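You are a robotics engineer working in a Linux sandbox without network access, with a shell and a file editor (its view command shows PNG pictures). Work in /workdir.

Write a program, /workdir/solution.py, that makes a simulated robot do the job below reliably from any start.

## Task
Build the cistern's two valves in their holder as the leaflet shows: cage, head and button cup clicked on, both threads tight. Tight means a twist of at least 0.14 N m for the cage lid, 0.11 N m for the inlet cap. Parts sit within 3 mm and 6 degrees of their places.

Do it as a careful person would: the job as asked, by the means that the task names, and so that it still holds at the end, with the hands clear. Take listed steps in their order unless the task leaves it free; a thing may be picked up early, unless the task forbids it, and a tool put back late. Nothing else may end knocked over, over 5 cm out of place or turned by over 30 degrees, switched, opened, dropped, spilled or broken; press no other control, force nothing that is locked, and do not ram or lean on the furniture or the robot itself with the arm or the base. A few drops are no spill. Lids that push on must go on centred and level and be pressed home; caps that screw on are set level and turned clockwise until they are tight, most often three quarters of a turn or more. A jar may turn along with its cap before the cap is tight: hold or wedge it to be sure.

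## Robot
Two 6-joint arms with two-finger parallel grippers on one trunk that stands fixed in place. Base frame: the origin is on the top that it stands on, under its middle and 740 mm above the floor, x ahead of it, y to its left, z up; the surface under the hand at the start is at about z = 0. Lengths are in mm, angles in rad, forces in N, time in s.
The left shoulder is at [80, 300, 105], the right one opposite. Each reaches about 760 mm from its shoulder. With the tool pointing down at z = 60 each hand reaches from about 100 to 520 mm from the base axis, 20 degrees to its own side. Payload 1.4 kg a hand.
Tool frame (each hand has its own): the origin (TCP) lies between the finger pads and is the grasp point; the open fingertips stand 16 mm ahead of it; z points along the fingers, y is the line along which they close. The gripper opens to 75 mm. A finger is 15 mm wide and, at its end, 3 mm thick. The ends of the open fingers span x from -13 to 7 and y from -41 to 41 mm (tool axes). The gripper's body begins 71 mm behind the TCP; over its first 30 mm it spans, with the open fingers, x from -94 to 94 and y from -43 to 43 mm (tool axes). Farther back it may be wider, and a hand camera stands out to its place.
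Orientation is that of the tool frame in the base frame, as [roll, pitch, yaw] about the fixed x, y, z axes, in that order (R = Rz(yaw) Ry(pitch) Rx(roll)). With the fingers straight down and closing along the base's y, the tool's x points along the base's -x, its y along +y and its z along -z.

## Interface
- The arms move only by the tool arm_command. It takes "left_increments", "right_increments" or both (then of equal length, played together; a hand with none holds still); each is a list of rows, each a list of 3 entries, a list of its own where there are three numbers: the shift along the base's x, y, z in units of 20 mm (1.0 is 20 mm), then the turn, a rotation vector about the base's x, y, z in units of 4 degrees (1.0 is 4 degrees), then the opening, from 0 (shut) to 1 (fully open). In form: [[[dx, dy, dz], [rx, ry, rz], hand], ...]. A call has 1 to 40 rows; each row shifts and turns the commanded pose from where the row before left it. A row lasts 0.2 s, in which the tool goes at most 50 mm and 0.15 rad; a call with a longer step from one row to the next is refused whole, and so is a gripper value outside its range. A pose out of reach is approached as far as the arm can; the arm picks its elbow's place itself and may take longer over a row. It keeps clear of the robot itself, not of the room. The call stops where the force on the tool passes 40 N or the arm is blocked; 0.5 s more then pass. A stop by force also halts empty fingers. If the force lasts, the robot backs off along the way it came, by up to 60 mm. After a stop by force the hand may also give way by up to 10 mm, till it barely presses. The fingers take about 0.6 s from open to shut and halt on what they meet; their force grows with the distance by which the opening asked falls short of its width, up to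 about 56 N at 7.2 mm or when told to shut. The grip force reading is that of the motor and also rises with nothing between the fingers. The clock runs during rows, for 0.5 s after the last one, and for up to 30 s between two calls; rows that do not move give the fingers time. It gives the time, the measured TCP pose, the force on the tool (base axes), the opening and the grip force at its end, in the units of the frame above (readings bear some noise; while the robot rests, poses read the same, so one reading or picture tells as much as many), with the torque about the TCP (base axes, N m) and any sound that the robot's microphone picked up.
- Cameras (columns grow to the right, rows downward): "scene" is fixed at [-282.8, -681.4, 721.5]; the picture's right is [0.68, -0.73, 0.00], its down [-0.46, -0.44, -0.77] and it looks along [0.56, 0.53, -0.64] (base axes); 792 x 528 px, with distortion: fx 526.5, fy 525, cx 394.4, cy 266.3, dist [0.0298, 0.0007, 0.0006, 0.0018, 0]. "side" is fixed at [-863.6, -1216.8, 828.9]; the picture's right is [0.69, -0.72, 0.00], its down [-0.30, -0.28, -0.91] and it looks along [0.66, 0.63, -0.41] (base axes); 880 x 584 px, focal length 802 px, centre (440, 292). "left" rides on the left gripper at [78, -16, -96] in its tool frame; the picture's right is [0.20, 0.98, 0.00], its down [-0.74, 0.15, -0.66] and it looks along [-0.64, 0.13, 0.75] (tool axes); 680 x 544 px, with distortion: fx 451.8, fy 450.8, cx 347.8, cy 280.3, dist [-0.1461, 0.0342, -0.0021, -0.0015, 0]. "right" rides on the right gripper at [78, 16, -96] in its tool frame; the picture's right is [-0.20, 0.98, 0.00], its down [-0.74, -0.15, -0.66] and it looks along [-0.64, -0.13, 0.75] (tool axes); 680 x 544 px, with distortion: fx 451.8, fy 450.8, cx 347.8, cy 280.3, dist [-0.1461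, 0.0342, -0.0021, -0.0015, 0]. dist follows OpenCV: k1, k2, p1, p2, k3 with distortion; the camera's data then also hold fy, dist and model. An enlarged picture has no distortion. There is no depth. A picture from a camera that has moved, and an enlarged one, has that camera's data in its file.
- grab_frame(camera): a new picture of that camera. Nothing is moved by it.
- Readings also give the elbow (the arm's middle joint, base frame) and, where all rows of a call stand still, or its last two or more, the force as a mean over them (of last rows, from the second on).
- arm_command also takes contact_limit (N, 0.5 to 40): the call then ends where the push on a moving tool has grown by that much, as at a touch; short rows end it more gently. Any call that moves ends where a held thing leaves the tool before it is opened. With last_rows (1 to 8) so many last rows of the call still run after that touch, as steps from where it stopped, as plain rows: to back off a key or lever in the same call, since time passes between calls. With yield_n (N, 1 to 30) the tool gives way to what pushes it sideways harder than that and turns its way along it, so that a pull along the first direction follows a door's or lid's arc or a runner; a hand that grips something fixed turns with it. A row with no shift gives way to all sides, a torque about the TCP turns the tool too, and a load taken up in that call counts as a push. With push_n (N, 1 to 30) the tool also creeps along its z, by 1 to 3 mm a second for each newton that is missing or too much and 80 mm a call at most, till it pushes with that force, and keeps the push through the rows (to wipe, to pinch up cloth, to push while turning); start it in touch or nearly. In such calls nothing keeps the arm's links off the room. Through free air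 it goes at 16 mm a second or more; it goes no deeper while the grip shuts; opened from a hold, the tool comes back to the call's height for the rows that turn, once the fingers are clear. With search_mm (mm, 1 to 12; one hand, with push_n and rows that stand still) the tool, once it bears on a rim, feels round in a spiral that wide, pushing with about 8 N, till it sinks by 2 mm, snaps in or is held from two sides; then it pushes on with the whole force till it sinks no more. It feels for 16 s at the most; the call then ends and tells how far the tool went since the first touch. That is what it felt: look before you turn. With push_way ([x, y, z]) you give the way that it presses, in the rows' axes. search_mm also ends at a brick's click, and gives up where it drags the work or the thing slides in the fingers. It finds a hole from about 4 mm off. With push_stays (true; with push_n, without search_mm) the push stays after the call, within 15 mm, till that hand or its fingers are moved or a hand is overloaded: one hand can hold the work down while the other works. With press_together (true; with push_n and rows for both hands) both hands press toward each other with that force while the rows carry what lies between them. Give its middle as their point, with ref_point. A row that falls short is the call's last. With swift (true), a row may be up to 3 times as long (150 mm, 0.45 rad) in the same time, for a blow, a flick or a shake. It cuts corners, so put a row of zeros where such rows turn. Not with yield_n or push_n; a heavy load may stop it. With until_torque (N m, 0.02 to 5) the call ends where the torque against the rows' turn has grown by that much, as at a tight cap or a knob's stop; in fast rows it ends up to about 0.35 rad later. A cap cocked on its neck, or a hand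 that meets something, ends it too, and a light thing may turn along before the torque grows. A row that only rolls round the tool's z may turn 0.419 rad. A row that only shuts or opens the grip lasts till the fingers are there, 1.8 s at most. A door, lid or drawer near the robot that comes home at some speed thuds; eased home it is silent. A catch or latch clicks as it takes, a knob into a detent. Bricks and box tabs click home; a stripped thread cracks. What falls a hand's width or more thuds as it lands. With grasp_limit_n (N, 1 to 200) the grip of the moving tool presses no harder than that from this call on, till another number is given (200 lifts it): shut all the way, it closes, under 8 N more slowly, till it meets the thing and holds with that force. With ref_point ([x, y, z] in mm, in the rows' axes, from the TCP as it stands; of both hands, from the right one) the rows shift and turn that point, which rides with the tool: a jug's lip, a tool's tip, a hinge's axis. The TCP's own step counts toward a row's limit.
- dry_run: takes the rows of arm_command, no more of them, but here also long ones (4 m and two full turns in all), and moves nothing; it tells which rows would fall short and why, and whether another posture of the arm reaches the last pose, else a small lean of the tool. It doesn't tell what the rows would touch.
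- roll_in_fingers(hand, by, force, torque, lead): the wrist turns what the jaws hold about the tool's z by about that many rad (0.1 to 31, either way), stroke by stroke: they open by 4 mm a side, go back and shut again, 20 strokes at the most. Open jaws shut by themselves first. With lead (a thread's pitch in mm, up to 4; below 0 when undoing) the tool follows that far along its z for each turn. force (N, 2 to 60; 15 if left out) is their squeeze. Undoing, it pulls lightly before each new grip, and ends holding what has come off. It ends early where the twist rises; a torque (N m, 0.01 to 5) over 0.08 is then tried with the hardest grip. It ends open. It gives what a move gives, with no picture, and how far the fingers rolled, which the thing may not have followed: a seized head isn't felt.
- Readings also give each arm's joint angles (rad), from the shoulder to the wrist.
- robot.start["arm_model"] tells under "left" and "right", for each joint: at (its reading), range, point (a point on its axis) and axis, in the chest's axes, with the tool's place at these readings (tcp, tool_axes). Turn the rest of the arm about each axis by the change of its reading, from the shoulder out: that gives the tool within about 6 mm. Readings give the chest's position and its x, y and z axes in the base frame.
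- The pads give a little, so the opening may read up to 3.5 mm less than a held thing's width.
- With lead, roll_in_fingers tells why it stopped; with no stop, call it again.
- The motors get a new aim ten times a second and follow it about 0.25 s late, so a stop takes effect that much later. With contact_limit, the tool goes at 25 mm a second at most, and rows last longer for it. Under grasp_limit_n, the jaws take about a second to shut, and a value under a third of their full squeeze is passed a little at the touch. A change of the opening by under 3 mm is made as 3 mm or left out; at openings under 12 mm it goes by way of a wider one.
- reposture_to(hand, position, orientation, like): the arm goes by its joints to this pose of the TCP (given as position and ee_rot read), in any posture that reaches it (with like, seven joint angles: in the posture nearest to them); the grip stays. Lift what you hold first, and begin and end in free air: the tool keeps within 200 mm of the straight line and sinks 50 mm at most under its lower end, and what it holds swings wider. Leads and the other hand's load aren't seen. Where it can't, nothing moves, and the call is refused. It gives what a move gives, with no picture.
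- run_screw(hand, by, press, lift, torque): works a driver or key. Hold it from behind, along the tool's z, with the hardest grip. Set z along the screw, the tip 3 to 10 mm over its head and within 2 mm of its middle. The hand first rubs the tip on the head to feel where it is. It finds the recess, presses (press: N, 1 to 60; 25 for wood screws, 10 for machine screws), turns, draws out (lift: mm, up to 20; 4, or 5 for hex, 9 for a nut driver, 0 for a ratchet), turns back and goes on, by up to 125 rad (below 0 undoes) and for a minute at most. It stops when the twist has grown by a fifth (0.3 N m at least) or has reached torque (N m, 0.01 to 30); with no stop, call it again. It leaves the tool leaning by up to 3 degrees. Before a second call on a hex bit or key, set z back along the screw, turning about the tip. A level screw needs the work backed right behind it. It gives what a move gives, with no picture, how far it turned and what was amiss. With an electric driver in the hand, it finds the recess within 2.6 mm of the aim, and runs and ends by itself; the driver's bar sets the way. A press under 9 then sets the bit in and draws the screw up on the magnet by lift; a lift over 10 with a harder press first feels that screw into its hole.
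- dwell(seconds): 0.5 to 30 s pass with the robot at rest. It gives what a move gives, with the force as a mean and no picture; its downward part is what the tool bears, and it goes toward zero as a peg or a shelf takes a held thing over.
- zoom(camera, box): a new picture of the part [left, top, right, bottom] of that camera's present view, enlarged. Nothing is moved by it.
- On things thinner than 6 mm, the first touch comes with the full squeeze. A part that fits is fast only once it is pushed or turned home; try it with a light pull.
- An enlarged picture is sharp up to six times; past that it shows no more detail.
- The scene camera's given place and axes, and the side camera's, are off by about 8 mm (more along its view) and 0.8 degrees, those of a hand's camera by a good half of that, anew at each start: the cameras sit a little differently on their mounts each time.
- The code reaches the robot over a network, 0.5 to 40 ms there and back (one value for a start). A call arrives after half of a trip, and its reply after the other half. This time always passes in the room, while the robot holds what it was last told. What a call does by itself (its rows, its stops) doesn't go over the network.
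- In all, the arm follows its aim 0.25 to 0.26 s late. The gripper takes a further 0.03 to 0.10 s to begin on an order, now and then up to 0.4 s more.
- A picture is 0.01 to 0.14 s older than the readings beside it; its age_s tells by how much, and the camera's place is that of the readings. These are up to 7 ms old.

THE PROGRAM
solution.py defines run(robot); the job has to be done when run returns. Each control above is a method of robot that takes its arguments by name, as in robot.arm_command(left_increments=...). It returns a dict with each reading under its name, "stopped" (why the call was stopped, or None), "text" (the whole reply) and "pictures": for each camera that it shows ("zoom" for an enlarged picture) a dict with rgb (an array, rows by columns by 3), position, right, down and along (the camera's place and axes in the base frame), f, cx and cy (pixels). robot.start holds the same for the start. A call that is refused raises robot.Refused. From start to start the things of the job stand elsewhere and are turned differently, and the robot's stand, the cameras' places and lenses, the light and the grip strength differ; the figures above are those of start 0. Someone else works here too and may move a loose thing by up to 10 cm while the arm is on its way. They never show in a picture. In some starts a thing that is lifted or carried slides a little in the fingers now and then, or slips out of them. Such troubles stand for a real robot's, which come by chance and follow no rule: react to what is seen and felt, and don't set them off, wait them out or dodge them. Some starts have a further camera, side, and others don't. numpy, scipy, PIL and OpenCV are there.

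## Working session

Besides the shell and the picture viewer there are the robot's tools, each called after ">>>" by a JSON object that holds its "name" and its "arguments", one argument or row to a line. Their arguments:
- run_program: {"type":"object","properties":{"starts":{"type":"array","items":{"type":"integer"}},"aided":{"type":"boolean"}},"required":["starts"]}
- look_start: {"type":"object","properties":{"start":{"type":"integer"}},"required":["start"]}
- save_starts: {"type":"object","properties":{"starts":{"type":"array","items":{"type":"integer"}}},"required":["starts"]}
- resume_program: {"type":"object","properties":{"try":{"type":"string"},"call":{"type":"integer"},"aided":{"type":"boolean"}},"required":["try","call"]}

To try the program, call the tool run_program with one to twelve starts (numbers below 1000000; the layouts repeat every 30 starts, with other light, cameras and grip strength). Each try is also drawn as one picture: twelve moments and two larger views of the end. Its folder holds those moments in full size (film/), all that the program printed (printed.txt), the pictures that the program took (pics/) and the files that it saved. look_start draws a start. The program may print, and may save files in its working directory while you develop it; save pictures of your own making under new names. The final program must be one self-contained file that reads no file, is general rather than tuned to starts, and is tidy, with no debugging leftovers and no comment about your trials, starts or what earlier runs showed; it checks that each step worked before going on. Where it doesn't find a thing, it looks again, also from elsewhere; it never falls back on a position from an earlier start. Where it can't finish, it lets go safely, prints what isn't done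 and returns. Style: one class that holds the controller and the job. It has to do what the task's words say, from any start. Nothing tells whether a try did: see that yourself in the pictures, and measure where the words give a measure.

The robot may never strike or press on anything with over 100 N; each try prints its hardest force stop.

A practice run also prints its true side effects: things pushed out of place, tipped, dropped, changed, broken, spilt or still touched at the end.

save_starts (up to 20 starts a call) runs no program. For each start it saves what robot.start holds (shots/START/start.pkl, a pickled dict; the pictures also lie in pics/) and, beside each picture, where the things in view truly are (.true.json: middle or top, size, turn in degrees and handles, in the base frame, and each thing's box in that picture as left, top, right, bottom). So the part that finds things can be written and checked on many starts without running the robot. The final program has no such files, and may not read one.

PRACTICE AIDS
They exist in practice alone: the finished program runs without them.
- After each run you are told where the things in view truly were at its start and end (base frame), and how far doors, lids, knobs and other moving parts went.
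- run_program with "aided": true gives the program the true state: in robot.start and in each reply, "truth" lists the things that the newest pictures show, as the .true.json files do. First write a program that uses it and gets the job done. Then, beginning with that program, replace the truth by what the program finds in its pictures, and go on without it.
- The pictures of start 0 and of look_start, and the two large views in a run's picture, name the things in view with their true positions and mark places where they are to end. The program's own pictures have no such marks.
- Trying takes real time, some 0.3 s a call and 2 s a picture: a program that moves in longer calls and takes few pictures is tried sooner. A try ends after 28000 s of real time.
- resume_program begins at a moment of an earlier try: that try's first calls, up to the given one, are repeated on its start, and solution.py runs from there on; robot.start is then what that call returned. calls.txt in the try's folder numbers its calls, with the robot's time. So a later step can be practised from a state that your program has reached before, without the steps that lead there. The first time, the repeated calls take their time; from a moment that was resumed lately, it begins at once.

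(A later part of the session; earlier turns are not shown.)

```bash
cd /workdir; cat src/2_shapes.py
```

```text
# ---------------------------------------------------------------- shape models

def circle(radius, z, y=0):
    angle = np.linspace(0, 2 * np.pi, int(radius * 4) + 8, endpoint=False)
    c, s = np.cos(angle), np.sin(angle)
    return np.c_[radius * c, radius * s + y, z + 0 * c, -s, c, 0 * c]


def line(a, b, trim=0):
    a, b = np.array(a, float), np.array(b, float)
    way = unit(b - a)
    along = np.arange(trim + .75, norm(b - a) - trim, 1.5)[:, None]
    return np.c_[a + way * along, way + 0 * along]


def rectangle(half_x, half_y, z, y=0, trim=1):
    corners = np.array([(half_x, half_y, 0), (-half_x, half_y, 0), (-half_x, -half_y, 0), (half_x, -half_y, 0)])
    return [line(a + (0, y, z), b + (0, y, z), trim) for a, b in zip(corners, np.roll(corners, 1, 0))]


@lru_cache(None)
def shape(name):
    """A thing as tubes (z0, z1, inner and outer radius), boxes (middle, half size) and edges (point, tangent)."""
    tubes, boxes, edges, walls = [], [], [], []
    if name in PARTS:
        colour, profile = PARTS[name]
        sides = list(zip(profile, profile[1:] + profile[:1]))
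        levels = sorted({z for _, z in profile})
        for z0, z1 in zip(levels, levels[1:]):
            radii = sorted(np.interp(z, *zip(*sorted([a[::-1], b[::-1]]))) for a, b in sides
                           if min(a[1], b[1]) <= z0 and max(a[1], b[1]) >= z1 for z in (z0, z1))
            tubes.append((z0, z1, radii[1], radii[-2]))
        edges = [circle(r, z) for r, z in profile if r]
        walls = [(a[0], z) for a, b in sides if a[0] == b[0] > 0 for z in np.arange(a[1] + .75, b[1], 1.5)]
        if name in PEGS:
            half = PEGS[name]
            boxes = [(0, 0, PEG_LENGTH / 2, half, half, PEG_LENGTH / 2)]
            edges += rectangle(half, half, 0)
            edges += [line((x, y, 0), (x, y, PEG_LENGTH)) for x in (-half, half) for y in (-half, half)]
        height, radius = levels[-1], max(r for r, _ in profile)
    elif name == 'holder':
        colour, height, radius = 'wood', HOLDER_TOP, 150
        boxes = [(0, 2.8, height / 2, 55, 135, height / 2)]
        edges = rectangle(55, 135, height, 2.8, 7) + rectangle(55, 135, 0, 2.8, 7)
        for y, half, ring in ((FLUSH, 14, 29.3), (INLET, 8.5, 21.3)):
            edges += rectangle(half, half, height, y) + [circle(r, height + 2.9, y) for r in (ring, ring + 2.5)]
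    elif name in BLOCKS:
        colour, height, radius = 'wood', 26, 50
        boxes = [(0, 0, 13, 35, 35, 13)]
        edges = rectangle(35, 35, 26, 0, 5) + rectangle(35, 35, 0, 0, 5) + rectangle(*[BLOCKS[name][0]] * 2, 26)
    else:
        colour, height, radius = 'white', LEAFLET_HEIGHT, LEAFLET_WIDTH / 2
        boxes = [(5, 0, height / 2, 5, radius, height / 2)]
        edges = [line((0, -radius, z), (0, radius, z)) for z in (0, height)]
    period = 0 if name in PARTS and name not in PEGS else 2 * np.pi if name == 'holder' else np.pi / 2
    return SimpleNamespace(colour=colour, height=height, radius=radius, period=period, edges=np.vstack(edges),
                           tubes=np.reshape(tubes, (-1, 4)), boxes=np.reshape(boxes, (-1, 6)),
                           walls=np.reshape(walls, (-1, 2)), middle=np.array([0, 0, height / 2]))


def blocks_rays(name, start, end, shrink):
    """Which of the segments from start to end (in the thing's frame) pass through it."""
    model = shape(name)
    start, way = start[:, None], (end - start)[:, None] + 1e-9
    hit = np.zeros(len(start), bool)
    if len(model.tubes):
        z0, z1, inner, outer = model.tubes.T
        a, b = (z0 - start[..., 2]) / way[..., 2], (z1 - start[..., 2]) / way[..., 2]
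        enter, leave = np.maximum(np.minimum(a, b), 0), np.minimum(np.maximum(a, b), 1)
        ww, sw, ss = ((u[..., :2] * v[..., :2]).sum(-1) for u, v in ((way, way), (start, way), (start, start)))
        near, first, last = (ss + t * (2 * sw + t * ww) for t in (np.clip(-sw / ww, enter, leave), enter, leave))
        hit |= ((enter < leave) & (near < (outer - shrink) ** 2)
                & (np.maximum(first, last) > (inner + shrink * (inner > 0)) ** 2)).any(1)
    if len(model.boxes):
        middle, half = (model.boxes[:, :3] - start) / way, (model.boxes[:, 3:] - shrink) / abs(way)
        hit |= (np.maximum((middle - half).max(-1), 0) < np.minimum((middle + half).min(-1), 1)).any(1)
    return hit


def outline(name, eye, every=1):
    """Visible edge points seen from the eye, their normals across the view, and which of them are on the
    silhouette (there the normal points outward)."""
    model = shape(name)
    edges = [model.edges[::every]]
    radius, z = model.walls[::every].T
    seen = radius < np.hypot(eye[0], eye[1])
    for side in (-1, 1):
        angle = np.arctan2(eye[1], eye[0]) + side * np.arccos(radius[seen] / np.hypot(eye[0], eye[1]))
        edges.append(np.c_[radius[seen] * np.cos(angle), radius[seen] * np.sin(angle), z[seen],
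                           np.tile([0, 0, 1], (seen.sum(), 1))])
    edges = np.vstack(edges)
    sight = unit(eye - edges[:, :3])
    seen = ~blocks_rays(name, edges[:, :3] + .8 * sight, eye, .3)
    points, normals, sight = edges[seen, :3], unit(np.cross(edges[seen, 3:], sight[seen])), sight[seen]
    beside = points + np.reshape([-.5, .5, -1.8, 1.8], (4, 1, 1)) * normals
    solid = blocks_rays(name, np.vstack(beside - 400 * sight), np.vstack(beside + 400 * sight), 0).reshape(4, -1)
    rim = solid[0] != solid[1]
    keep = rim | solid.all(0)               # a crease right beside the silhouette cannot be told from it
    return points[keep], np.where(solid[1][:, None], -normals, normals)[keep], rim[keep]


@lru_cache(None)
def template(name, azimuth, polar):
    """Points just inside and just outside a thing's silhouette, for a direction of view given in degrees."""
    model = shape(name)
    sight = apply(turn('z', np.radians(azimuth)) @ turn('y', np.radians(polar)), (0, 0, 1))
    points, normals, rim = outline(name, model.middle + (350 + model.radius) * sight)
    inside = points[~rim] if model.colour != 'wood' else points[rim] * (.5, .5, 1)
    gap = 5 if model.colour == 'wood' else 2.2
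    inside, outside = np.vstack([points[rim] - gap * normals[rim], inside[::3]]), points[rim] + gap * normals[rim]
    if model.colour == 'chrome':            # its sides mirror the table
        inside = inside[inside[:, 2] > model.height - 5]
    return np.array([p[np.linspace(0, len(p) - 1, 32).astype(int)] for p in (inside, outside)]).reshape(-1, 3)


@lru_cache(None)
def rests(name):
    """A thing's poses at rest on a level face, its middle over the origin."""
    model = shape(name)
    poses = {'upright': np.eye(4)}
    if name in PARTS:
        rim = np.array([p for p in PARTS[name][1] + [(PEGS.get(name, 0), 0)] if p[0]], float)
        weight = (model.tubes[:, 1] - model.tubes[:, 0]) * (model.tubes[:, 3] ** 2 - model.tubes[:, 2] ** 2)
        centre = np.average(model.tubes[:, :2].mean(1), weights=weight)
        tilts = np.radians(np.arange(55, 126))
        drop = (rim[:, :1] * np.sin(tilts) - (rim[:, 1:] - centre) * np.cos(tilts)).max(0)
        lows = [i for i in range(1, len(tilts) - 1) if drop[i - 1] > drop[i] <= drop[i + 1]]
        for label, tilt in [('upside down', np.pi)] * (name not in PEGS) + [('lying', tilts[i]) for i in
                                                                              sorted(lows, key=lambda i: drop[i])[:1]]:
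            pose = turn('y', tilt) @ shift(-model.middle)
            poses[label] = shift(0, 0, -apply(pose, np.c_[rim[:, 0], 0 * rim[:, 0], rim[:, 1]])[:, 2].min()) @ pose
    return poses


# ---------------------------------------------------------------- pictures

@lru_cache(None)
def hue_tables():
    """For each hue, how well every pair of log ratios matches it; shine pales a colour, shade deepens it."""
    grid = np.stack(np.meshgrid(*[np.arange(-128, 128) / 64] * 2, indexing='ij'), -1)
    plain, match = np.array(HUES['plain']), {}
    for name, hue in HUES.items():
        way = hue - plain + 1e-6
        low, high = {'table': (.8, 1.6), 'wood': (.65, 1.5)}.get(name, (.55, 1.6))
        along = np.clip((grid - plain) @ way / (way @ way), low, high)
        match[name] = 1 / (.03 + norm(grid - plain - along[..., None] * way)) ** 4
    return {name: (m / sum(match.values())).astype(np.float32) for name, m in match.items()}


def make_view(picture, table):
    """A picture freed of distortion, with its pixels' hues relative to the table's."""
    rgb, f, centre = picture['rgb'], picture['f'], np.array([picture['cx'], picture['cy']]) - .5
    if 'dist' in picture:
        lens = np.array([[f, 0, centre[0]], [0, picture['fy'], centre[1]], [0, 0, 1]])
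        ideal = np.array([[f, 0, centre[0]], [0, f, centre[1]], [0, 0, 1]])
        maps = cv2.initUndistortRectifyMap(lens, np.array(picture['dist']), None, ideal, rgb.shape[1::-1], cv2.CV_32FC1)
        rgb = cv2.remap(rgb, *maps, cv2.INTER_CUBIC, borderMode=cv2.BORDER_REPLICATE)
    image = cv2.GaussianBlur(rgb.astype(np.float32), (0, 0), .8)
    tone = cv2.transform(np.log(image + 6), np.float32([[1, -1, 0], [0, -1, 1], [1 / 3] * 3]))
    sample = tone[::6, ::6].reshape(-1, 3)
    sample = sample[norm(sample[:, :2] - table[:2]) < .15]
    for reach in (.12, .07):
        alike = sample[(norm(sample[:, :2] - table[:2]) < reach) & (abs(sample[:, 2] - table[2]) < .8)]
        if len(alike) > 600:
            table = np.median(alike, 0)
    tone -= np.float32(table)
    tone[..., 0] += .11 * np.minimum(tone[..., 2], 0) ** 2 - .03 * np.minimum(tone[..., 2], 0)   # shade takes the table's tint
    cell = np.clip(tone[..., :2] * 64 + 128.5, 0, 255).astype(np.uint16)
    u, _, v = np.linalg.svd(np.c_[picture['right'], picture['down'], picture['along']])
    pose = shift(picture['position'])
    pose[:3, :3] = u @ v
    return SimpleNamespace(image=image, f=f, centre=centre, pose=pose, table=table, colours={},
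                           hue=cell[..., 0] * 256 + cell[..., 1], light=tone[..., 2].copy(),
                           fingers=np.zeros(rgb.shape[:2], bool), tool=None, arm=np.zeros((0, 4)))


def colour_map(view, colour):
    """For each pixel, how surely it has that colour."""
    if colour not in view.colours:
        match = hue_tables()['plain' if colour in BRIGHTNESS else colour].ravel()[view.hue]
        if colour in BRIGHTNESS:
            low, high = BRIGHTNESS[colour]
            match *= np.clip((view.light - low) / .2 + .5, .35, 1) * np.clip((high - view.light) / .2 + .5, 0, 1)
        view.colours[colour] = match
    return view.colours[colour]


def project(view, points):
    """Pixels of points given in the camera's frame."""
    return points[..., :2] / np.maximum(points[..., 2:], 1) * view.f + view.centre


def pixels_at(image, uv, outside):
    x, y = np.moveaxis((uv + .5).astype(np.int32), -1, 0)
    rows, columns = image.shape
    within = (x > 2) & (y > 2) & (x < columns - 3) & (y < rows - 3)
    return np.where(within, image[y * within, x * within], outside)


def find_edges(view, uv, across, reach, colour=None, rim=None):
    """Distance along 'across' from each pixel to the likeliest edge within reach, and that edge's strength.
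    On a silhouette, edges with the colour inside and not outside are preferred."""
    steps = np.arange(-reach - 1.5, reach + 1.6, .5)
    spots = (uv[:, None] + across[:, None] * steps[:, None]).astype(np.float32)
    along = (across[:, None, ::-1] * (1.5, -1.5)).astype(np.float32)
    strip = sum(cv2.remap(view.image, spots + k * along, None, cv2.INTER_LINEAR, borderMode=cv2.BORDER_REPLICATE)
                for k in (-1, 0, 1)) / 3
    slope, steps = norm(strip[:, 4:] - strip[:, :-4]) / 2, steps[3:-3]
    peak = (slope[:, 1:-1] >= slope[:, :-2]) & (slope[:, 1:-1] > slope[:, 2:])
    score = np.sqrt(slope[:, 1:-1]) * peak * np.exp(-(steps / reach) ** 2)
    if colour is not None:
        inner, outer = (pixels_at(colour_map(view, colour), spots[:, 3:-3] + k * across[:, None], .5) for k in (-2, 2))
        score *= np.where(rim[:, None], (.2 + inner) * (1.3 - outer), 1)
    best, rows = score.argmax(1), np.arange(len(uv))
    a, b, c = (slope[rows, best + k] for k in range(3))
    found = score.max(1) > 0
    return (steps[best] + .25 * (a - c) / np.minimum(a - 2 * b + c, -1e-6)) * found, b * found


def edge_slopes(view, points, normals):
    """For edge points in the camera's frame: their pixels, the picture's direction across each edge, and how many
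    pixels it moves that way for each mm that the point moves."""
    uv = project(view, points)
    normals = unit(normals - unit(points) * (normals * unit(points)).sum(1)[:, None])
    across = unit(normals[:, :2])
    return uv, across, np.c_[across, -(across * points[:, :2]).sum(1) / points[:, 2]] * view.f / points[:, 2:]


def finger_corners(opening):
    return np.array([[[(front, side * (opening / 2 + inner), z), (front, side * (opening / 2 + outer), z),
                       (back, side * (opening / 2 + outer), z), (back, side * (opening / 2 + inner), z)]
                      for z, front, back, inner, outer in FINGER] for side in (-1, 1)])


def finger_mask(view, tool, opening):
    """The pixels that the fingers cover; 'tool' is the tool's pose in the camera's frame."""
    mask = np.zeros(view.hue.shape, np.uint8)
    for finger in project(view, apply(tool, finger_corners(opening))):
        for a, b in zip(finger, finger[1:]):
            cv2.fillConvexPoly(mask, np.int32(cv2.convexHull(np.float32(np.r_[a, b])) * 16), 1, shift=4)
    return mask


def fit_fingers(view, tool, opening):
    """Corrects the tool's pose in the camera's frame from the fingers' silhouettes; also gives their match."""
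    edges = np.vstack([line(a, b) for finger in finger_corners(opening)
                       for a, b in [*zip(finger[:-1].reshape(-1, 3), finger[1:].reshape(-1, 3)),
                                    *zip(finger[0], np.roll(finger[0], 1, 0))]])
    dark = colour_map(view, 'chrome')

    def silhouette(pose):
        points = apply(pose, edges[:, :3])
        uv, across, slope = edge_slopes(view, points, np.cross(edges[:, 3:] @ pose[:3, :3].T, points))
        mask = finger_mask(view, pose, opening)
        out = pixels_at(mask, uv - 2 * across, 1) - pixels_at(mask, uv + 2 * across, 1).astype(float)
        keep = (out != 0) & (uv[:, 1] < BODY_ROW)
        return points[keep], uv[keep], (across * out[:, None])[keep], (slope * out[:, None])[keep]

    def refine(pose):
        for reach in (12, 9, 6, 4, 3, 2, 2):
            points, uv, across, slope = silhouette(pose)
            offset, strength = find_edges(view, uv, across, reach)
            weight = np.minimum(strength / 10, 1) / (1 + (offset / (.3 * reach)) ** 2)
            jacobian, prior = np.c_[np.cross(points, slope), slope], np.array([3e5] * 3 + [1.] * 3)
            away = change(np.eye(4), pose @ inverse(tool))
            pose = twist(np.linalg.solve(jacobian.T * weight @ jacobian + np.diag(prior),
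                                         jacobian.T * weight @ offset - prior * away)) @ pose
        return pose, np.mean((abs(offset) < .7) & (strength > 3))

    def align(pose):
        points, uv, across, _ = (a[::3] for a in silhouette(pose))
        moves = np.mgrid[-12:12.1:.6, -12:12.1:.6].reshape(2, -1).T
        moved = uv + moves[:, None] * view.f / points[:, 2:]
        score = (pixels_at(dark, moved - 4 * across, 0) - pixels_at(dark, moved + 4 * across, 0)).mean(1)
        return shift(*moves[score.argmax()], 0) @ pose

    return max((refine(align(shift(0, 0, z) @ tool)) for z in range(-20, 21, 4)), key=lambda fit: fit[1])


def behind_spheres(eyes, points, spheres):
    """For each eye and point: is one of the spheres (middle, radius) between them?"""
    sight, middles = points - eyes[..., None, :], spheres[:, :3] - eyes[..., None, :]
    along = unit(sight) @ np.swapaxes(middles, -1, -2)
    return ((along > 0) & (along < norm(sight)[..., None])
            & (norm(middles)[..., None, :] ** 2 - along ** 2 < (spheres[:, 3] + 1.5) ** 2)).any(-1)


def hidden(view, points, others):
    """Which points (base frame) lie outside the picture, or behind the fingers, the other arm or other things."""
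    uv = project(view, apply(inverse(view.pose), points))
    fingers = pixels_at(view.fingers.view(np.uint8), uv, 2)
    out = (fingers == 2) | (fingers == 1) & (apply(inverse(view.tool), points)[:, 0] < FINGER[0, 1] + 1)
    eye = view.pose[:3, 3]
    start = points + 1.5 * unit(eye - points)
    for other in others:
        back = inverse(other.pose)
        out |= blocks_rays(other.name, apply(back, start), apply(back, eye), -.3)
    return out | behind_spheres(eye, points, view.arm)


def in_line(view, name, pose, things):
    """The things that may stand between the camera and that thing."""
    def cone(n, p):
        way = apply(p, shape(n).middle) - view.pose[:3, 3]
        size = np.hypot(shape(n).radius, shape(n).height / 2)
        return unit(way), np.arcsin(min(1, size / norm(way))), norm(way), size
    way, spread, far, size = cone(name, pose)
    cones = [(thing, *cone(thing.name, thing.pose)) for thing in things if thing.name != name]
    return [t for t, w, s, f, z in cones if np.arccos(min(1, w @ way)) < spread + s and f - z < far + size]


def fit_shape(view, name, pose, frame, sigma, others, slack=2.5, squash=np.eye(4)):
    """Fits a thing's edges to the picture, from a pose that is right to within the slack. The thing may leave that
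    pose by about sigma: turns and shifts along the axes of 'frame'. Gives the pose, how well it matches and what the
    picture alone tells about it, or None where too little of it shows."""
    model, camera, prior, e = shape(name), inverse(view.pose) @ squash, pose, np.zeros(6)
    others = in_line(view, name, pose, others)
    pixel = norm(apply(camera @ pose, model.middle)) / view.f
    stiffness, colour = 1 / np.square(sigma), model.colour if model.colour != 'chrome' else None
    for i, r in enumerate(r for r in (25, 18, 13, 9, 6, 4, 3, 2, 2) if r <= max(9, 1.2 * slack / pixel)):
        if i % 2 == 0:
            points, normals, rim = outline(name, apply(inverse(pose), view.pose[:3, 3]), int(2.5 * pixel + .5) or 1)
            seen = ~hidden(view, apply(pose, points), others)
            share = seen.mean() if len(seen) else 0
            points, normals, rim = points[seen], normals[seen], rim[seen]
            if rim.sum() < 12:
                return None
        relative = camera @ pose
        uv, across, slope = edge_slopes(view, apply(relative, points), normals @ relative[:3, :3].T)
        offset, strength = find_edges(view, uv, across, r, colour, rim)
        weight = np.minimum(strength / 10, 1) ** 2 / (1 + (offset / (.45 * r)) ** 2) ** 2
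        weight *= np.where(rim | (r < 4.5) | (colour is None), 1, .2)
        slope = slope @ relative[:3, :3]
        jacobian = np.c_[np.cross(points, slope), slope]
        information, pull = jacobian.T * weight @ jacobian, jacobian.T * weight @ offset
        carry, measured = adjoint(inverse(pose) @ frame), pose
        e = e + np.linalg.solve(carry.T @ information @ carry / r + np.diag(stiffness), carry.T @ pull / r - stiffness * e)
        pose = frame @ twist(e) @ inverse(frame) @ prior
    sharp = np.minimum(strength / 4, 1) * np.exp(-(offset / max(1.3, .45 / pixel)) ** 2)
    inner, outer = (pixels_at(colour_map(view, model.colour), uv + k * across / pixel, .5) for k in (-1.5, 1.5))
    filled = inner[points[:, 2] > model.height - 3] if model.colour == 'chrome' else inner[rim]
    around = pixels_at(colour_map(view, 'table'), uv + 3 * across / pixel, .5)
    return SimpleNamespace(name=name, pose=pose, share=share, strain=norm(e / sigma), uv=uv, free=around[rim].mean(),
                           rim=sharp[rim].mean(), creases=sharp[~rim].sum() / max(1, (~rim).sum()),
                           filled=filled.sum() / max(1, len(filled)), spilled=outer[rim].mean(),
                           relative=inverse(view.pose) @ measured, information=information, pull=pull)


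def rank_poses(view, name, poses, match):
    """How well each pose's silhouette covers the matching pixels; unknown pixels are NaN in 'match'."""
    model, eye = shape(name), view.pose[:3, 3]
    sight = unit(((eye - apply(poses, model.middle))[:, None] @ poses[:, :3, :3])[:, 0])
    azimuth, polar = np.arctan2(sight[:, 1], sight[:, 0]), np.arccos(sight[:, 2])
    if name in PARTS:
        poses, azimuth = poses @ turn('z', azimuth), 0 * azimuth
    keys, index = np.unique(np.rint(np.degrees(azimuth) / 30 % 12) * 100 + np.degrees(polar) // 8, return_inverse=True)
    templates = np.float32([template(name, key // 100 * 30, key % 100 * 8 + 4) for key in keys])
    relative, scores = np.float32(inverse(view.pose) @ poses), []
    for i in range(0, len(poses), 2000):
        batch = relative[i:i + 2000]
        points = templates[index[i:i + 2000]] @ np.swapaxes(batch[:, :3, :3], 1, 2) + batch[:, None, :3, 3]
        values = pixels_at(match, project(view, points), np.nan).reshape(len(batch), 2, -1)
        known = (values == values).sum(2)
        mean = np.nansum(values, 2) / (known + 3)
        scores.append((mean[:, 0] - mean[:, 1]) * (known.min(1) >= 13))
    return np.concatenate(scores)
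```

```bash
cd /workdir; cat src/3_more.py src/4_core.py
```

```text
def quality(fit):
    """How well a fit matches, from 0 to 1."""
    colour = fit.filled * (1 - .6 * fit.spilled)
    return (.6 * fit.rim + .4 * fit.creases) * min(1, .4 + colour) * min(1, 1.3 - .1 * fit.strain)


def best_fit(fit_from, view, pose, across, along=()):
    """The fit from a pose or, unless that is sure, the best from starts beside it: by so many mm across the view and
    along the thing's axis."""
    fit = fit_from(pose)
    if fit and quality(fit) < SURE:
        moves = [r * way for r in across for way in view.pose[:3, :2].T] + [r * pose[:3, 2] for r in along]
        fit = max(filter(None, [fit, *(fit_from(shift(side * move) @ pose) for move in moves for side in (-1, 1))]),
                  key=quality)
    return fit


def best_spin(fit_from, fit):
    """The best fit of a part with a square peg, from starts that are turned about its axis."""
    turned = [fit_from(fit.pose @ turn('z', angle)) for angle in np.radians([0, 22, 45, -22])]
    return max(filter(None, [fit, *turned]), key=lambda f: f.rim + f.creases)


def coverage(cameras, points):
    """How well each pose of a hand's camera shows each point on the table, past the shut fingers."""
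    x, y, z = np.moveaxis(apply(np.float32(inverse(cameras)), points).astype(np.float32), -1, 0)
    far = np.sqrt(x * x + y * y + z * z)
    within = (abs(x) < .65 * z) & (y > -.52 * z) & (y < .3 * z) & (abs(x) > (y + .25 * z) * .6)
    return within * np.clip((540 - far) / 160, 0, 1) * np.clip(cameras[:, 2, 3:] / far * 5 - 2, 0, 1)


# ---------------------------------------------------------------- room to move

@lru_cache(None)
def hand_spheres(hand):
    """Spheres that cover a shut gripper: middle (tool frame), radius, how many times the fingertips' room they need,
    and their share of the opening."""
    spheres = [(-82, side * 14, -56, 13, 3, side / 2) for side in (-1, 1)]
    for z in (13, 8.5, 3, -4, -12, -22, -34, -47):
        front, back, inner, outer = (np.interp(-z, -FINGER[:, 0], FINGER[:, k]) for k in range(1, 5))
        radius = (outer - inner) / 2
        spheres += [(x, side * (inner + radius), z, radius + .2, 1 - min(z, 0) / 25, side / 2) for side in (-1, 1)
                    for x in np.linspace(back + radius, front - radius, int((front - back) / (2 * radius + 2.5)) + 2)]
    spheres += [(x, y, -79, 20, 3, 0) for x in (-80, -57, -34, -12) for y in (-30, -10, 10, 30)]
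    side = 16 if hand == 'right' else -16
    spheres += [(x, side, -112 + (x + 15) / 6, 12, 3, 0) for x in (10, 30, 50)] + [(80, side, -99, 20, 3, 0)]
    return np.array(spheres + [(-TCP_OFFSET, 0, z, 33, 4, 0) for z in (-105, -135)])


# The same for the frames at the shoulder, the elbow and the wrist's first joint.
ARM_SPHERES = [np.array([(0, 0, z, 45, 5, 0) for z in (130, 175, 220, 264)]),
               np.array([(-58 * (1 - u), 0, 14 + 238 * u, 42, 5, 0) for u in np.linspace(0, 1, 7)]),
               np.array([(0, 0, 35, 42, 5, 0), (0, 0, WRIST, 42, 5, 0), (-52, 0, WRIST, 38, 5, 0)])]


@lru_cache(None)
def drums(name):
    """A round part as a few full cylinders: bottom, top and radius."""
    rows = [[0, PEG_LENGTH, PEGS[name] * 1.41]] if name in PEGS else []
    for bottom, top, _, radius in shape(name).tubes:
        if rows and abs(radius - rows[-1][2]) < 2.5:
            rows[-1][1:] = top, max(radius, rows[-1][2])
        else:
            rows.append([bottom, top, radius])
    return rows


@lru_cache(None)
def part_spheres(name):
    spheres = []
    for bottom, top, radius in drums(name):
        size = min(radius, max((top - bottom) / 2, 7), 14)
        ring = circle(radius - size, 0)[:, :2] if radius > size + 2 else np.zeros((1, 2))
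        levels = np.linspace(bottom + size, top - size, int((top - bottom) / size)) if top - bottom > 2.2 * size else [
            (bottom + top) / 2]
        spheres += [(*p, z, size * 1.15, 1, 0) for p in ring[::len(ring) // 8 + 1] for z in levels]
    return np.array(spheres)


def solid(pose, half_x, half_y, bottom, top, radius=0):
    """A box along the pose's z axis, grown sideways by a radius; with no width it is a cylinder."""
    return pose @ shift(0, 0, (bottom + top) / 2), (half_x, half_y, (top - bottom) / 2, radius)


def solids_of(name, pose):
    if name in GASKETS:
        middle, width = grip_spans(name, 5)[1]
        return [solid(pose @ shift(p[:3]), 0, 0, 0, shape(name).height, width / 2) for p in circle(middle, 0)[::5]]
    if name in PARTS:
        return [solid(pose, 0, 0, *drum) for drum in drums(name)]
    return [solid(pose @ shift(x, y, 0), half_x, half_y, z - half_z, z + half_z)
            for x, y, z, half_x, half_y, half_z in shape(name).boxes]


# The arms' feet and the pole between them.
STAND = [solid(shift(-5, 0, 0), 0, 0, 0, 110, 55), solid(shift(-5, 0, 60) @ turn('y', -.32), 0, 0, 0, 600, 32),
         solid(shift(-100, 0, 0), 0, 0, 560, 760, 110), solid(shift(-400, 0, 0), 150, 1200, 0, 900),
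         *[solid(shift(base), *size) for base in ARM_BASE.values() for size in ((0, 0, 0, 150, 48), (36, 102, 0, 5))]]


def pack(solids):
    poses, sizes = (np.array(column, np.float32) for column in zip(*solids))
    return poses[:, :3, 3], poses[:, :3, :3], sizes, np.hypot(norm(sizes[:, :2]) + sizes[:, 3], sizes[:, 2])


def sphere_gaps(centres, radii, room, horizon=35, table=True):
    """For each sphere, its distance from the table or the nearest of the packed solids, up to the horizon."""
    middles, axes, sizes, reach = room
    flat, radii = centres.reshape(-1, 3).astype(np.float32), np.broadcast_to(radii, centres.shape[:-1]).ravel()
    squared = (flat ** 2).sum(1)[:, None] - 2 * flat @ middles.T + (middles ** 2).sum(1)
    i, j = np.nonzero(squared < (reach + np.float32(radii + horizon)[:, None]) ** 2)
    x, y, z = (abs(np.einsum('nk,nkl->nl', flat[i] - middles[j], axes[j])) - sizes[j, :3]).T

    def combined(a, b):
        return np.hypot(np.maximum(a, 0), np.maximum(b, 0)) + np.minimum(np.maximum(a, b), 0)

    distance = flat[:, 2] + (0 if table else 1000)
    np.minimum.at(distance, i, combined(combined(x, y) - sizes[j, 3], z))
    return np.minimum(distance - radii, horizon).reshape(centres.shape[:-1])


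def travel_distance(a, b):
    """About how far, in mm, the hand's farthest corner goes between two postures (joints, and perhaps opening)."""
    return norm((a - b) * (450, 450, 400, 270, 200, 130, .5)[:np.shape(a)[-1]])


def find_path(gap, start, goal, margin, rng):
    """Postures from start to goal whose straight links keep the margin, or less near cramped ends; None if none is
    found. Two trees grow towards each other, and the path is then shortened."""
    ends = gap(np.array([start, goal])) - 1

    def reach(a, b):
        qs = np.linspace(a, b, int(travel_distance(a, b) / 12) + 2)
        near = [end + .12 * travel_distance(qs, q) for end, q in zip(ends, (start, goal))]
        blocked = np.flatnonzero(gap(qs) < np.minimum(np.minimum(*near), margin))
        return (qs[max(blocked[0] - 2, 0)], False) if len(blocked) else (b, True)

    def grow(tree, target):
        branch = min(tree, key=lambda path: travel_distance(path[-1], target))
        tip, arrived = reach(branch[-1], target)
        if arrived or travel_distance(tip, branch[-1]) > 15:
            tree.append(branch + [tip])
        return tree[-1], arrived

    if reach(start, goal)[1]:
        return [start, goal]
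    trees = [[start]], [[goal]]
    for i in range(300):
        target = start + rng.uniform() * (goal - start)
        target[:6] = np.clip(rng.normal(target[:6], min(.25 + i / 100, .9)), JOINT_MIN + .08, JOINT_MAX - .08)
        own, _ = grow(trees[i % 2], target)
        other, met = grow(trees[1 - i % 2], own[-1])
        if met:
            path = (own + other[-2::-1])[::-1 if i % 2 else 1]
            break
    else:
        return None
    for _ in range(12):
        i, j = sorted(rng.choice(len(path) - 1, 2, replace=False))
        a, b = (path[k] + rng.uniform() * (path[k + 1] - path[k]) for k in (i, j))
        if reach(a, b)[1]:
            path[i + 1:j + 1] = [a, b]
    short = [0]
    while short[-1] < len(path) - 1:
        short.append(next(k for k in range(len(path) - 1, short[-1], -1)
                          if k == short[-1] + 1 or reach(path[short[-1]], path[k])[1]))
    return [path[k] for k in short]


# ---------------------------------------------------------------- ways to hold a part

SPINS = np.radians(np.arange(0, 360, 15))
LIFT, ABOVE = 45, 25        # a part is lifted this far, and carried to this far above where it meets its place
RELEASE = 11                # the fingers open by this much to let go


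def clockwise_room(free):
    """For each spin, how many steps of SPINS it can be turned clockwise through free ones (8 at most)."""
    return np.cumprod([np.roll(free, k, -1) for k in range(1, 9)], 0).sum(0)


def grip_spans(name, height):
    """Where the fingers can close on a part at that height: middle and width, across its axis."""
    inner, outer = next((inner, outer) for _, top, inner, outer in shape(name).tubes if height < top)
    return [(side * (inner + outer) / 2, outer - inner) for side in (-1, 1)] if name in GASKETS else [(0, 2 * outer)]


def pad_point(name):
    """Where a part's axis passes between the fingers: low parts are taken with the very tips."""
    tall = shape(name).height > 35.5 and name != 'inlet head'
    return np.array((2.5, 0, 12.3) if name in GASKETS else (-1, 0, 7) if name in PEGS else (-2, 0, 4) if tall else (1, 0, 10))


@lru_cache(None)
def grasps(name):
    """The kinds of hold on a part: the tool's poses in its frame for all spins about its axis, and a cost for each."""
    kinds = []
    for rank, height in enumerate(STEPS[name].holds):
        for tilt in np.radians([-120, -105, -90, -75, -60, -45, -30, -15, 0, 15, 25, 35, 45, 55, 65, 75, 90, 105, 120]):
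            for middle, width in grip_spans(name, height):
                tools = turn('z', SPINS) @ shift(0, middle, height) @ leaning(0, tilt) @ shift(-pad_point(name))
                kinds.append((tools, [width], .3 * rank + .6 * (abs(tilt) - .25) ** 2 + .8 * (tilt < 0)))
    return SimpleNamespace(**dict(zip(('tools', 'width', 'cost'), map(np.array, zip(*kinds)))))


class Setback(Exception):
    """Something went otherwise than planned; the step can be tried again."""


class ValveBuilder:
    """The controller and the job."""

    def __init__(self, robot):
        self.robot, self.reading = robot, dict(robot.start)
        self.rng = np.random.default_rng(0)
        self.aim = {hand: self.posture(hand) for hand in HANDS}         # the joint angles last asked for
        self.lead = {hand: np.zeros(6) for hand in HANDS}               # by how much they must pass those wanted
        self.opening = {hand: FULL_OPENING for hand in HANDS}
        self.errors = {hand: np.zeros(len(ARM_ERRORS)) for hand in HANDS}
        self.play = {hand: np.zeros(6) for hand in HANDS}
        self.tables = {hand: [np.array(TABLE_HUE)] for hand in HANDS}   # the table's hue in each picture
        self.watching = {hand: None for hand in HANDS}                  # the shot of a hand that watches the holder
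        self.held = None
        self.shots, self.things, self.sightings, self.glimpses = [], [], [], []
        self.known, self.last_seen, self.built, self.leaflet = {}, {}, [], None
        self.stated_mount, self.mount, self.viewpoints = {}, {}, {}
        for hand in HANDS:
            view = make_view(robot.start['pictures'][hand], self.tables[hand][0])
            self.tables[hand] = [view.table]
            self.stated_mount[hand] = inverse(view.pose) @ self.read_pose(hand)
            self.mount[hand], _ = fit_fingers(view, self.stated_mount[hand], self.width(hand))
            self.viewpoints[hand] = self.sample_viewpoints(hand)

    # ------------------------------------------------------------ moving

    def call(self, control, **arguments):
        reply = getattr(self.robot, control)(**arguments)
        self.reading.update(reply)
        return reply

    def read_pose(self, hand):
        return twist([*Rotation.from_euler('xyz', self.reading[hand + '_ee_rot']).as_rotvec(),
                      *self.reading[hand + '_position']])

    def posture(self, hand):
        return joints(hand, self.read_pose(hand))

    def width(self, hand):
        return self.reading[hand + '_width']

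    def load(self, hand):
        return self.held if self.held and self.held.hand == hand else None

    def tool(self, hand):
        """Where the tool truly is."""
        return changed(true_pose(hand, self.posture(hand), self.errors[hand]), self.play[hand])

    def held_pose(self):
        return self.tool(self.held.hand) @ self.held.grip

    def posture_for(self, hand, pose):
        q = true_joints(hand, changed(pose, -self.play[hand]), self.errors[hand])
        if joint_margin(q).min() < .01:
            raise Setback('the place is out of reach')
        return q

    def send(self, hand, aims, pace=1., openings=None, **options):
        """Takes the joints' aims through the given ones, in rows that are short enough."""
        rows, self.watching[hand] = [], None
        for aim, opening in zip(aims, [self.opening[hand]] * len(aims) if openings is None else openings):
            poses = forward(hand, np.linspace(self.aim[hand], aim, 11))
            steps = change(poses[:-1], poses[1:])
            count = int(10 * max(norm(steps[:, 3:]).max() / 36, norm(steps[:, :3]).max() / .13) / pace) + 1
            poses = forward(hand, np.linspace(self.aim[hand], aim, count + 1))
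            widths = opening + np.fix(np.linspace(self.opening[hand] - opening, 0, count + 1)[1:] / 10) * 10
            rows += [[(step[3:] / 20).tolist(), (np.degrees(step[:3]) / 4).tolist(), float(width / FULL_OPENING)]
                     for step, width in zip(change(poses[:-1], poses[1:]), widths)]
            self.aim[hand], self.opening[hand] = aim, opening
        for i in range(0, len(rows), 40):
            reply = self.call('arm_command', **{hand + '_increments': rows[i:i + 40]}, **options)
            if reply['stopped']:
                self.aim[hand], self.lead[hand] = self.posture(hand), np.zeros(6)
                raise Setback(reply['stopped'])

    def glide(self, hand, pose, pace=.4):
        """Moves the tool in a straight line."""
        start = self.tool(hand)
        way = change(start, pose)
        count = int(max(norm(way[3:]) / 34, norm(way[:3]) / .12) / pace) + 1
        postures = self.posture_for(hand, changed(start, way * np.linspace(0, 1, count + 1)[1:, None]))
        self.send(hand, postures + self.lead[hand] + FRICTION * np.tanh((postures - self.posture(hand)) / .004))

    def settle(self, hand, pose, within=1., point=(0, 0, 0)):
        """Corrects the aim until the tool, judged at that point of it, rests close enough to the pose."""
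        goal = self.posture_for(hand, pose)
        for _ in range(5):
            off, short = change(self.tool(hand) @ shift(point), pose @ shift(point)), goal - self.posture(hand)
            if norm(off[3:] * (1, 1, .7)) < within and norm(off[:3]) < .015:
                break
            self.lead[hand] = np.clip(self.lead[hand] + .45 * short, -.035, .035)
            self.send(hand, [goal + self.lead[hand] + FRICTION * np.tanh(short / .004)])

    def press(self, hand, poses, force, point, pace=.3):
        """Takes the tool through the poses, its soft joints bent so that the point of it presses down."""
        q = self.posture_for(hand, poses)
        self.send(hand, q + self.lead[hand] + bend(hand, q, (0, 0, -force), point), pace)

    def set_opening(self, hand, opening, **options):
        self.opening[hand] = opening
        self.send(hand, [self.aim[hand]] * 2, **options)

    def spheres(self, hand, q, opening, load=None):
        """The middles of the spheres that cover an arm and its load, the table of them, and the arm's frames."""
        frames, own = true_links(hand, q, self.errors[hand]), hand_spheres(hand)
        if load:
            part = part_spheres(load.name)
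            own = np.r_[own, np.c_[apply(load.grip, part[:, :3]), part[:, 3:]]]
        middles = [apply(frames[-1], own[:, :3] + np.multiply.outer(opening, own[:, 5:] * (0, 1, 0)))]
        middles += [apply(frame, arm[:, :3]) for frame, arm in zip(frames, ARM_SPHERES)]
        return np.concatenate(middles, -2), np.vstack([own, *ARM_SPHERES]), frames

    def gap(self, hand, q, opening, room, load=None, weighted=False):
        """The room that the arm has in each posture; if weighted, relative to what each of its parts needs."""
        middles, table, (shoulder, _, _, wrist, _) = self.spheres(hand, q, opening, load)
        gaps = sphere_gaps(middles, table[:, 3], room)
        own = slice(len(table) - sum(map(len, ARM_SPHERES)))
        near = apply(inverse(shoulder), middles[:, own])
        near[..., 2] -= np.clip(near[..., 2], 0, UPPER_ARM)
        gaps[:, own] = np.minimum(gaps[:, own], norm(near) - table[own, 3] - 45)
        ahead = ((wrist[:, :2, 3] - ARM_BASE[hand][:2]) * np.c_[np.cos(q[:, 0]), np.sin(q[:, 0])]).sum(1)
        return np.minimum((gaps / table[:, 4] if weighted else gaps).min(1), ahead - 40)

    def arm_solids(self, hand, q):
        shoulder, elbow, pitch, _, tool = true_links(hand, q, self.errors[hand])
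        return [solid(shoulder, 0, 0, 0, 330, 58), solid(elbow @ shift(-28, 0, 0), 28, 0, -55, 300, 52),
                solid(pitch @ shift(-25, 0, 0), 25, 0, 0, 125, 52), solid(tool, 80, 40, -180, -45, 30),
                solid(tool @ shift(-25, 0, 0), 30, 45, -45, 25, 15)]

    def scenery(self, skip=None):
        """Everything that a hand must keep off, as solids, but for the other arm."""
        things = [*self.known.values(), *self.last_seen.values()]
        solids = STAND + [s for thing in things if thing.name != skip for s in solids_of(thing.name, thing.pose)]
        if 'holder' not in self.known:
            return solids + [solid(shift(670, 0, 0), 200, 1200, 0, 900)]
        holder = self.known['holder'].pose
        solids += [solid(holder @ shift(600, 0, 0), 200, 1500, 0, 900), solid(holder @ shift(0, 900, 0), 900, 200, 0, 320)]
        if self.leaflet:
            front = holder @ self.leaflet.place @ turn('y', LEAFLET_LEAN)
            return solids + [solid(front @ shift(70, 0, 0), 74, LEAFLET_WIDTH / 2 + 10, -80, LEAFLET_HEIGHT + 10)]
        return solids + [solid(holder @ shift(100, 0, 0) @ turn('y', LEAFLET_LEAN) @ shift(100, 0, 0), 100, 320, -80, 320)]

    def room(self, hand, extra=()):
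        other = other_hand(hand)
        carried = solids_of(self.held.name, self.held_pose()) if self.load(other) else []
        return pack(self.scenery() + self.arm_solids(other, self.posture(other)) + carried + list(extra))

    def travel(self, hand, goal, opening=None, extra=()):
        """Moves the arm to a posture on a path that keeps off everything known."""
        room, load = self.room(hand, extra), self.load(hand)
        start = np.r_[self.posture(hand), self.width(hand)]
        goal = np.r_[goal, start[6] if opening is None else opening]

        def gap(q):
            return self.gap(hand, q[:, :6], q[:, 6], room, load)

        if gap(goal[None])[0] < 0:
            raise Setback('the place to go to is taken')
        path = find_path(gap, start, goal, 20, self.rng) or find_path(gap, start, goal, 10, self.rng)
        if not path:
            raise Setback('there is no free path')
        path = np.repeat(path[1:], 2, 0)
        self.play[hand], self.lead[hand] = np.zeros(6), self.lead[hand] / 2
        self.send(hand, path[:, :6] + self.lead[hand], .8 if load else 1, None if opening is None else path[:, 6])
```

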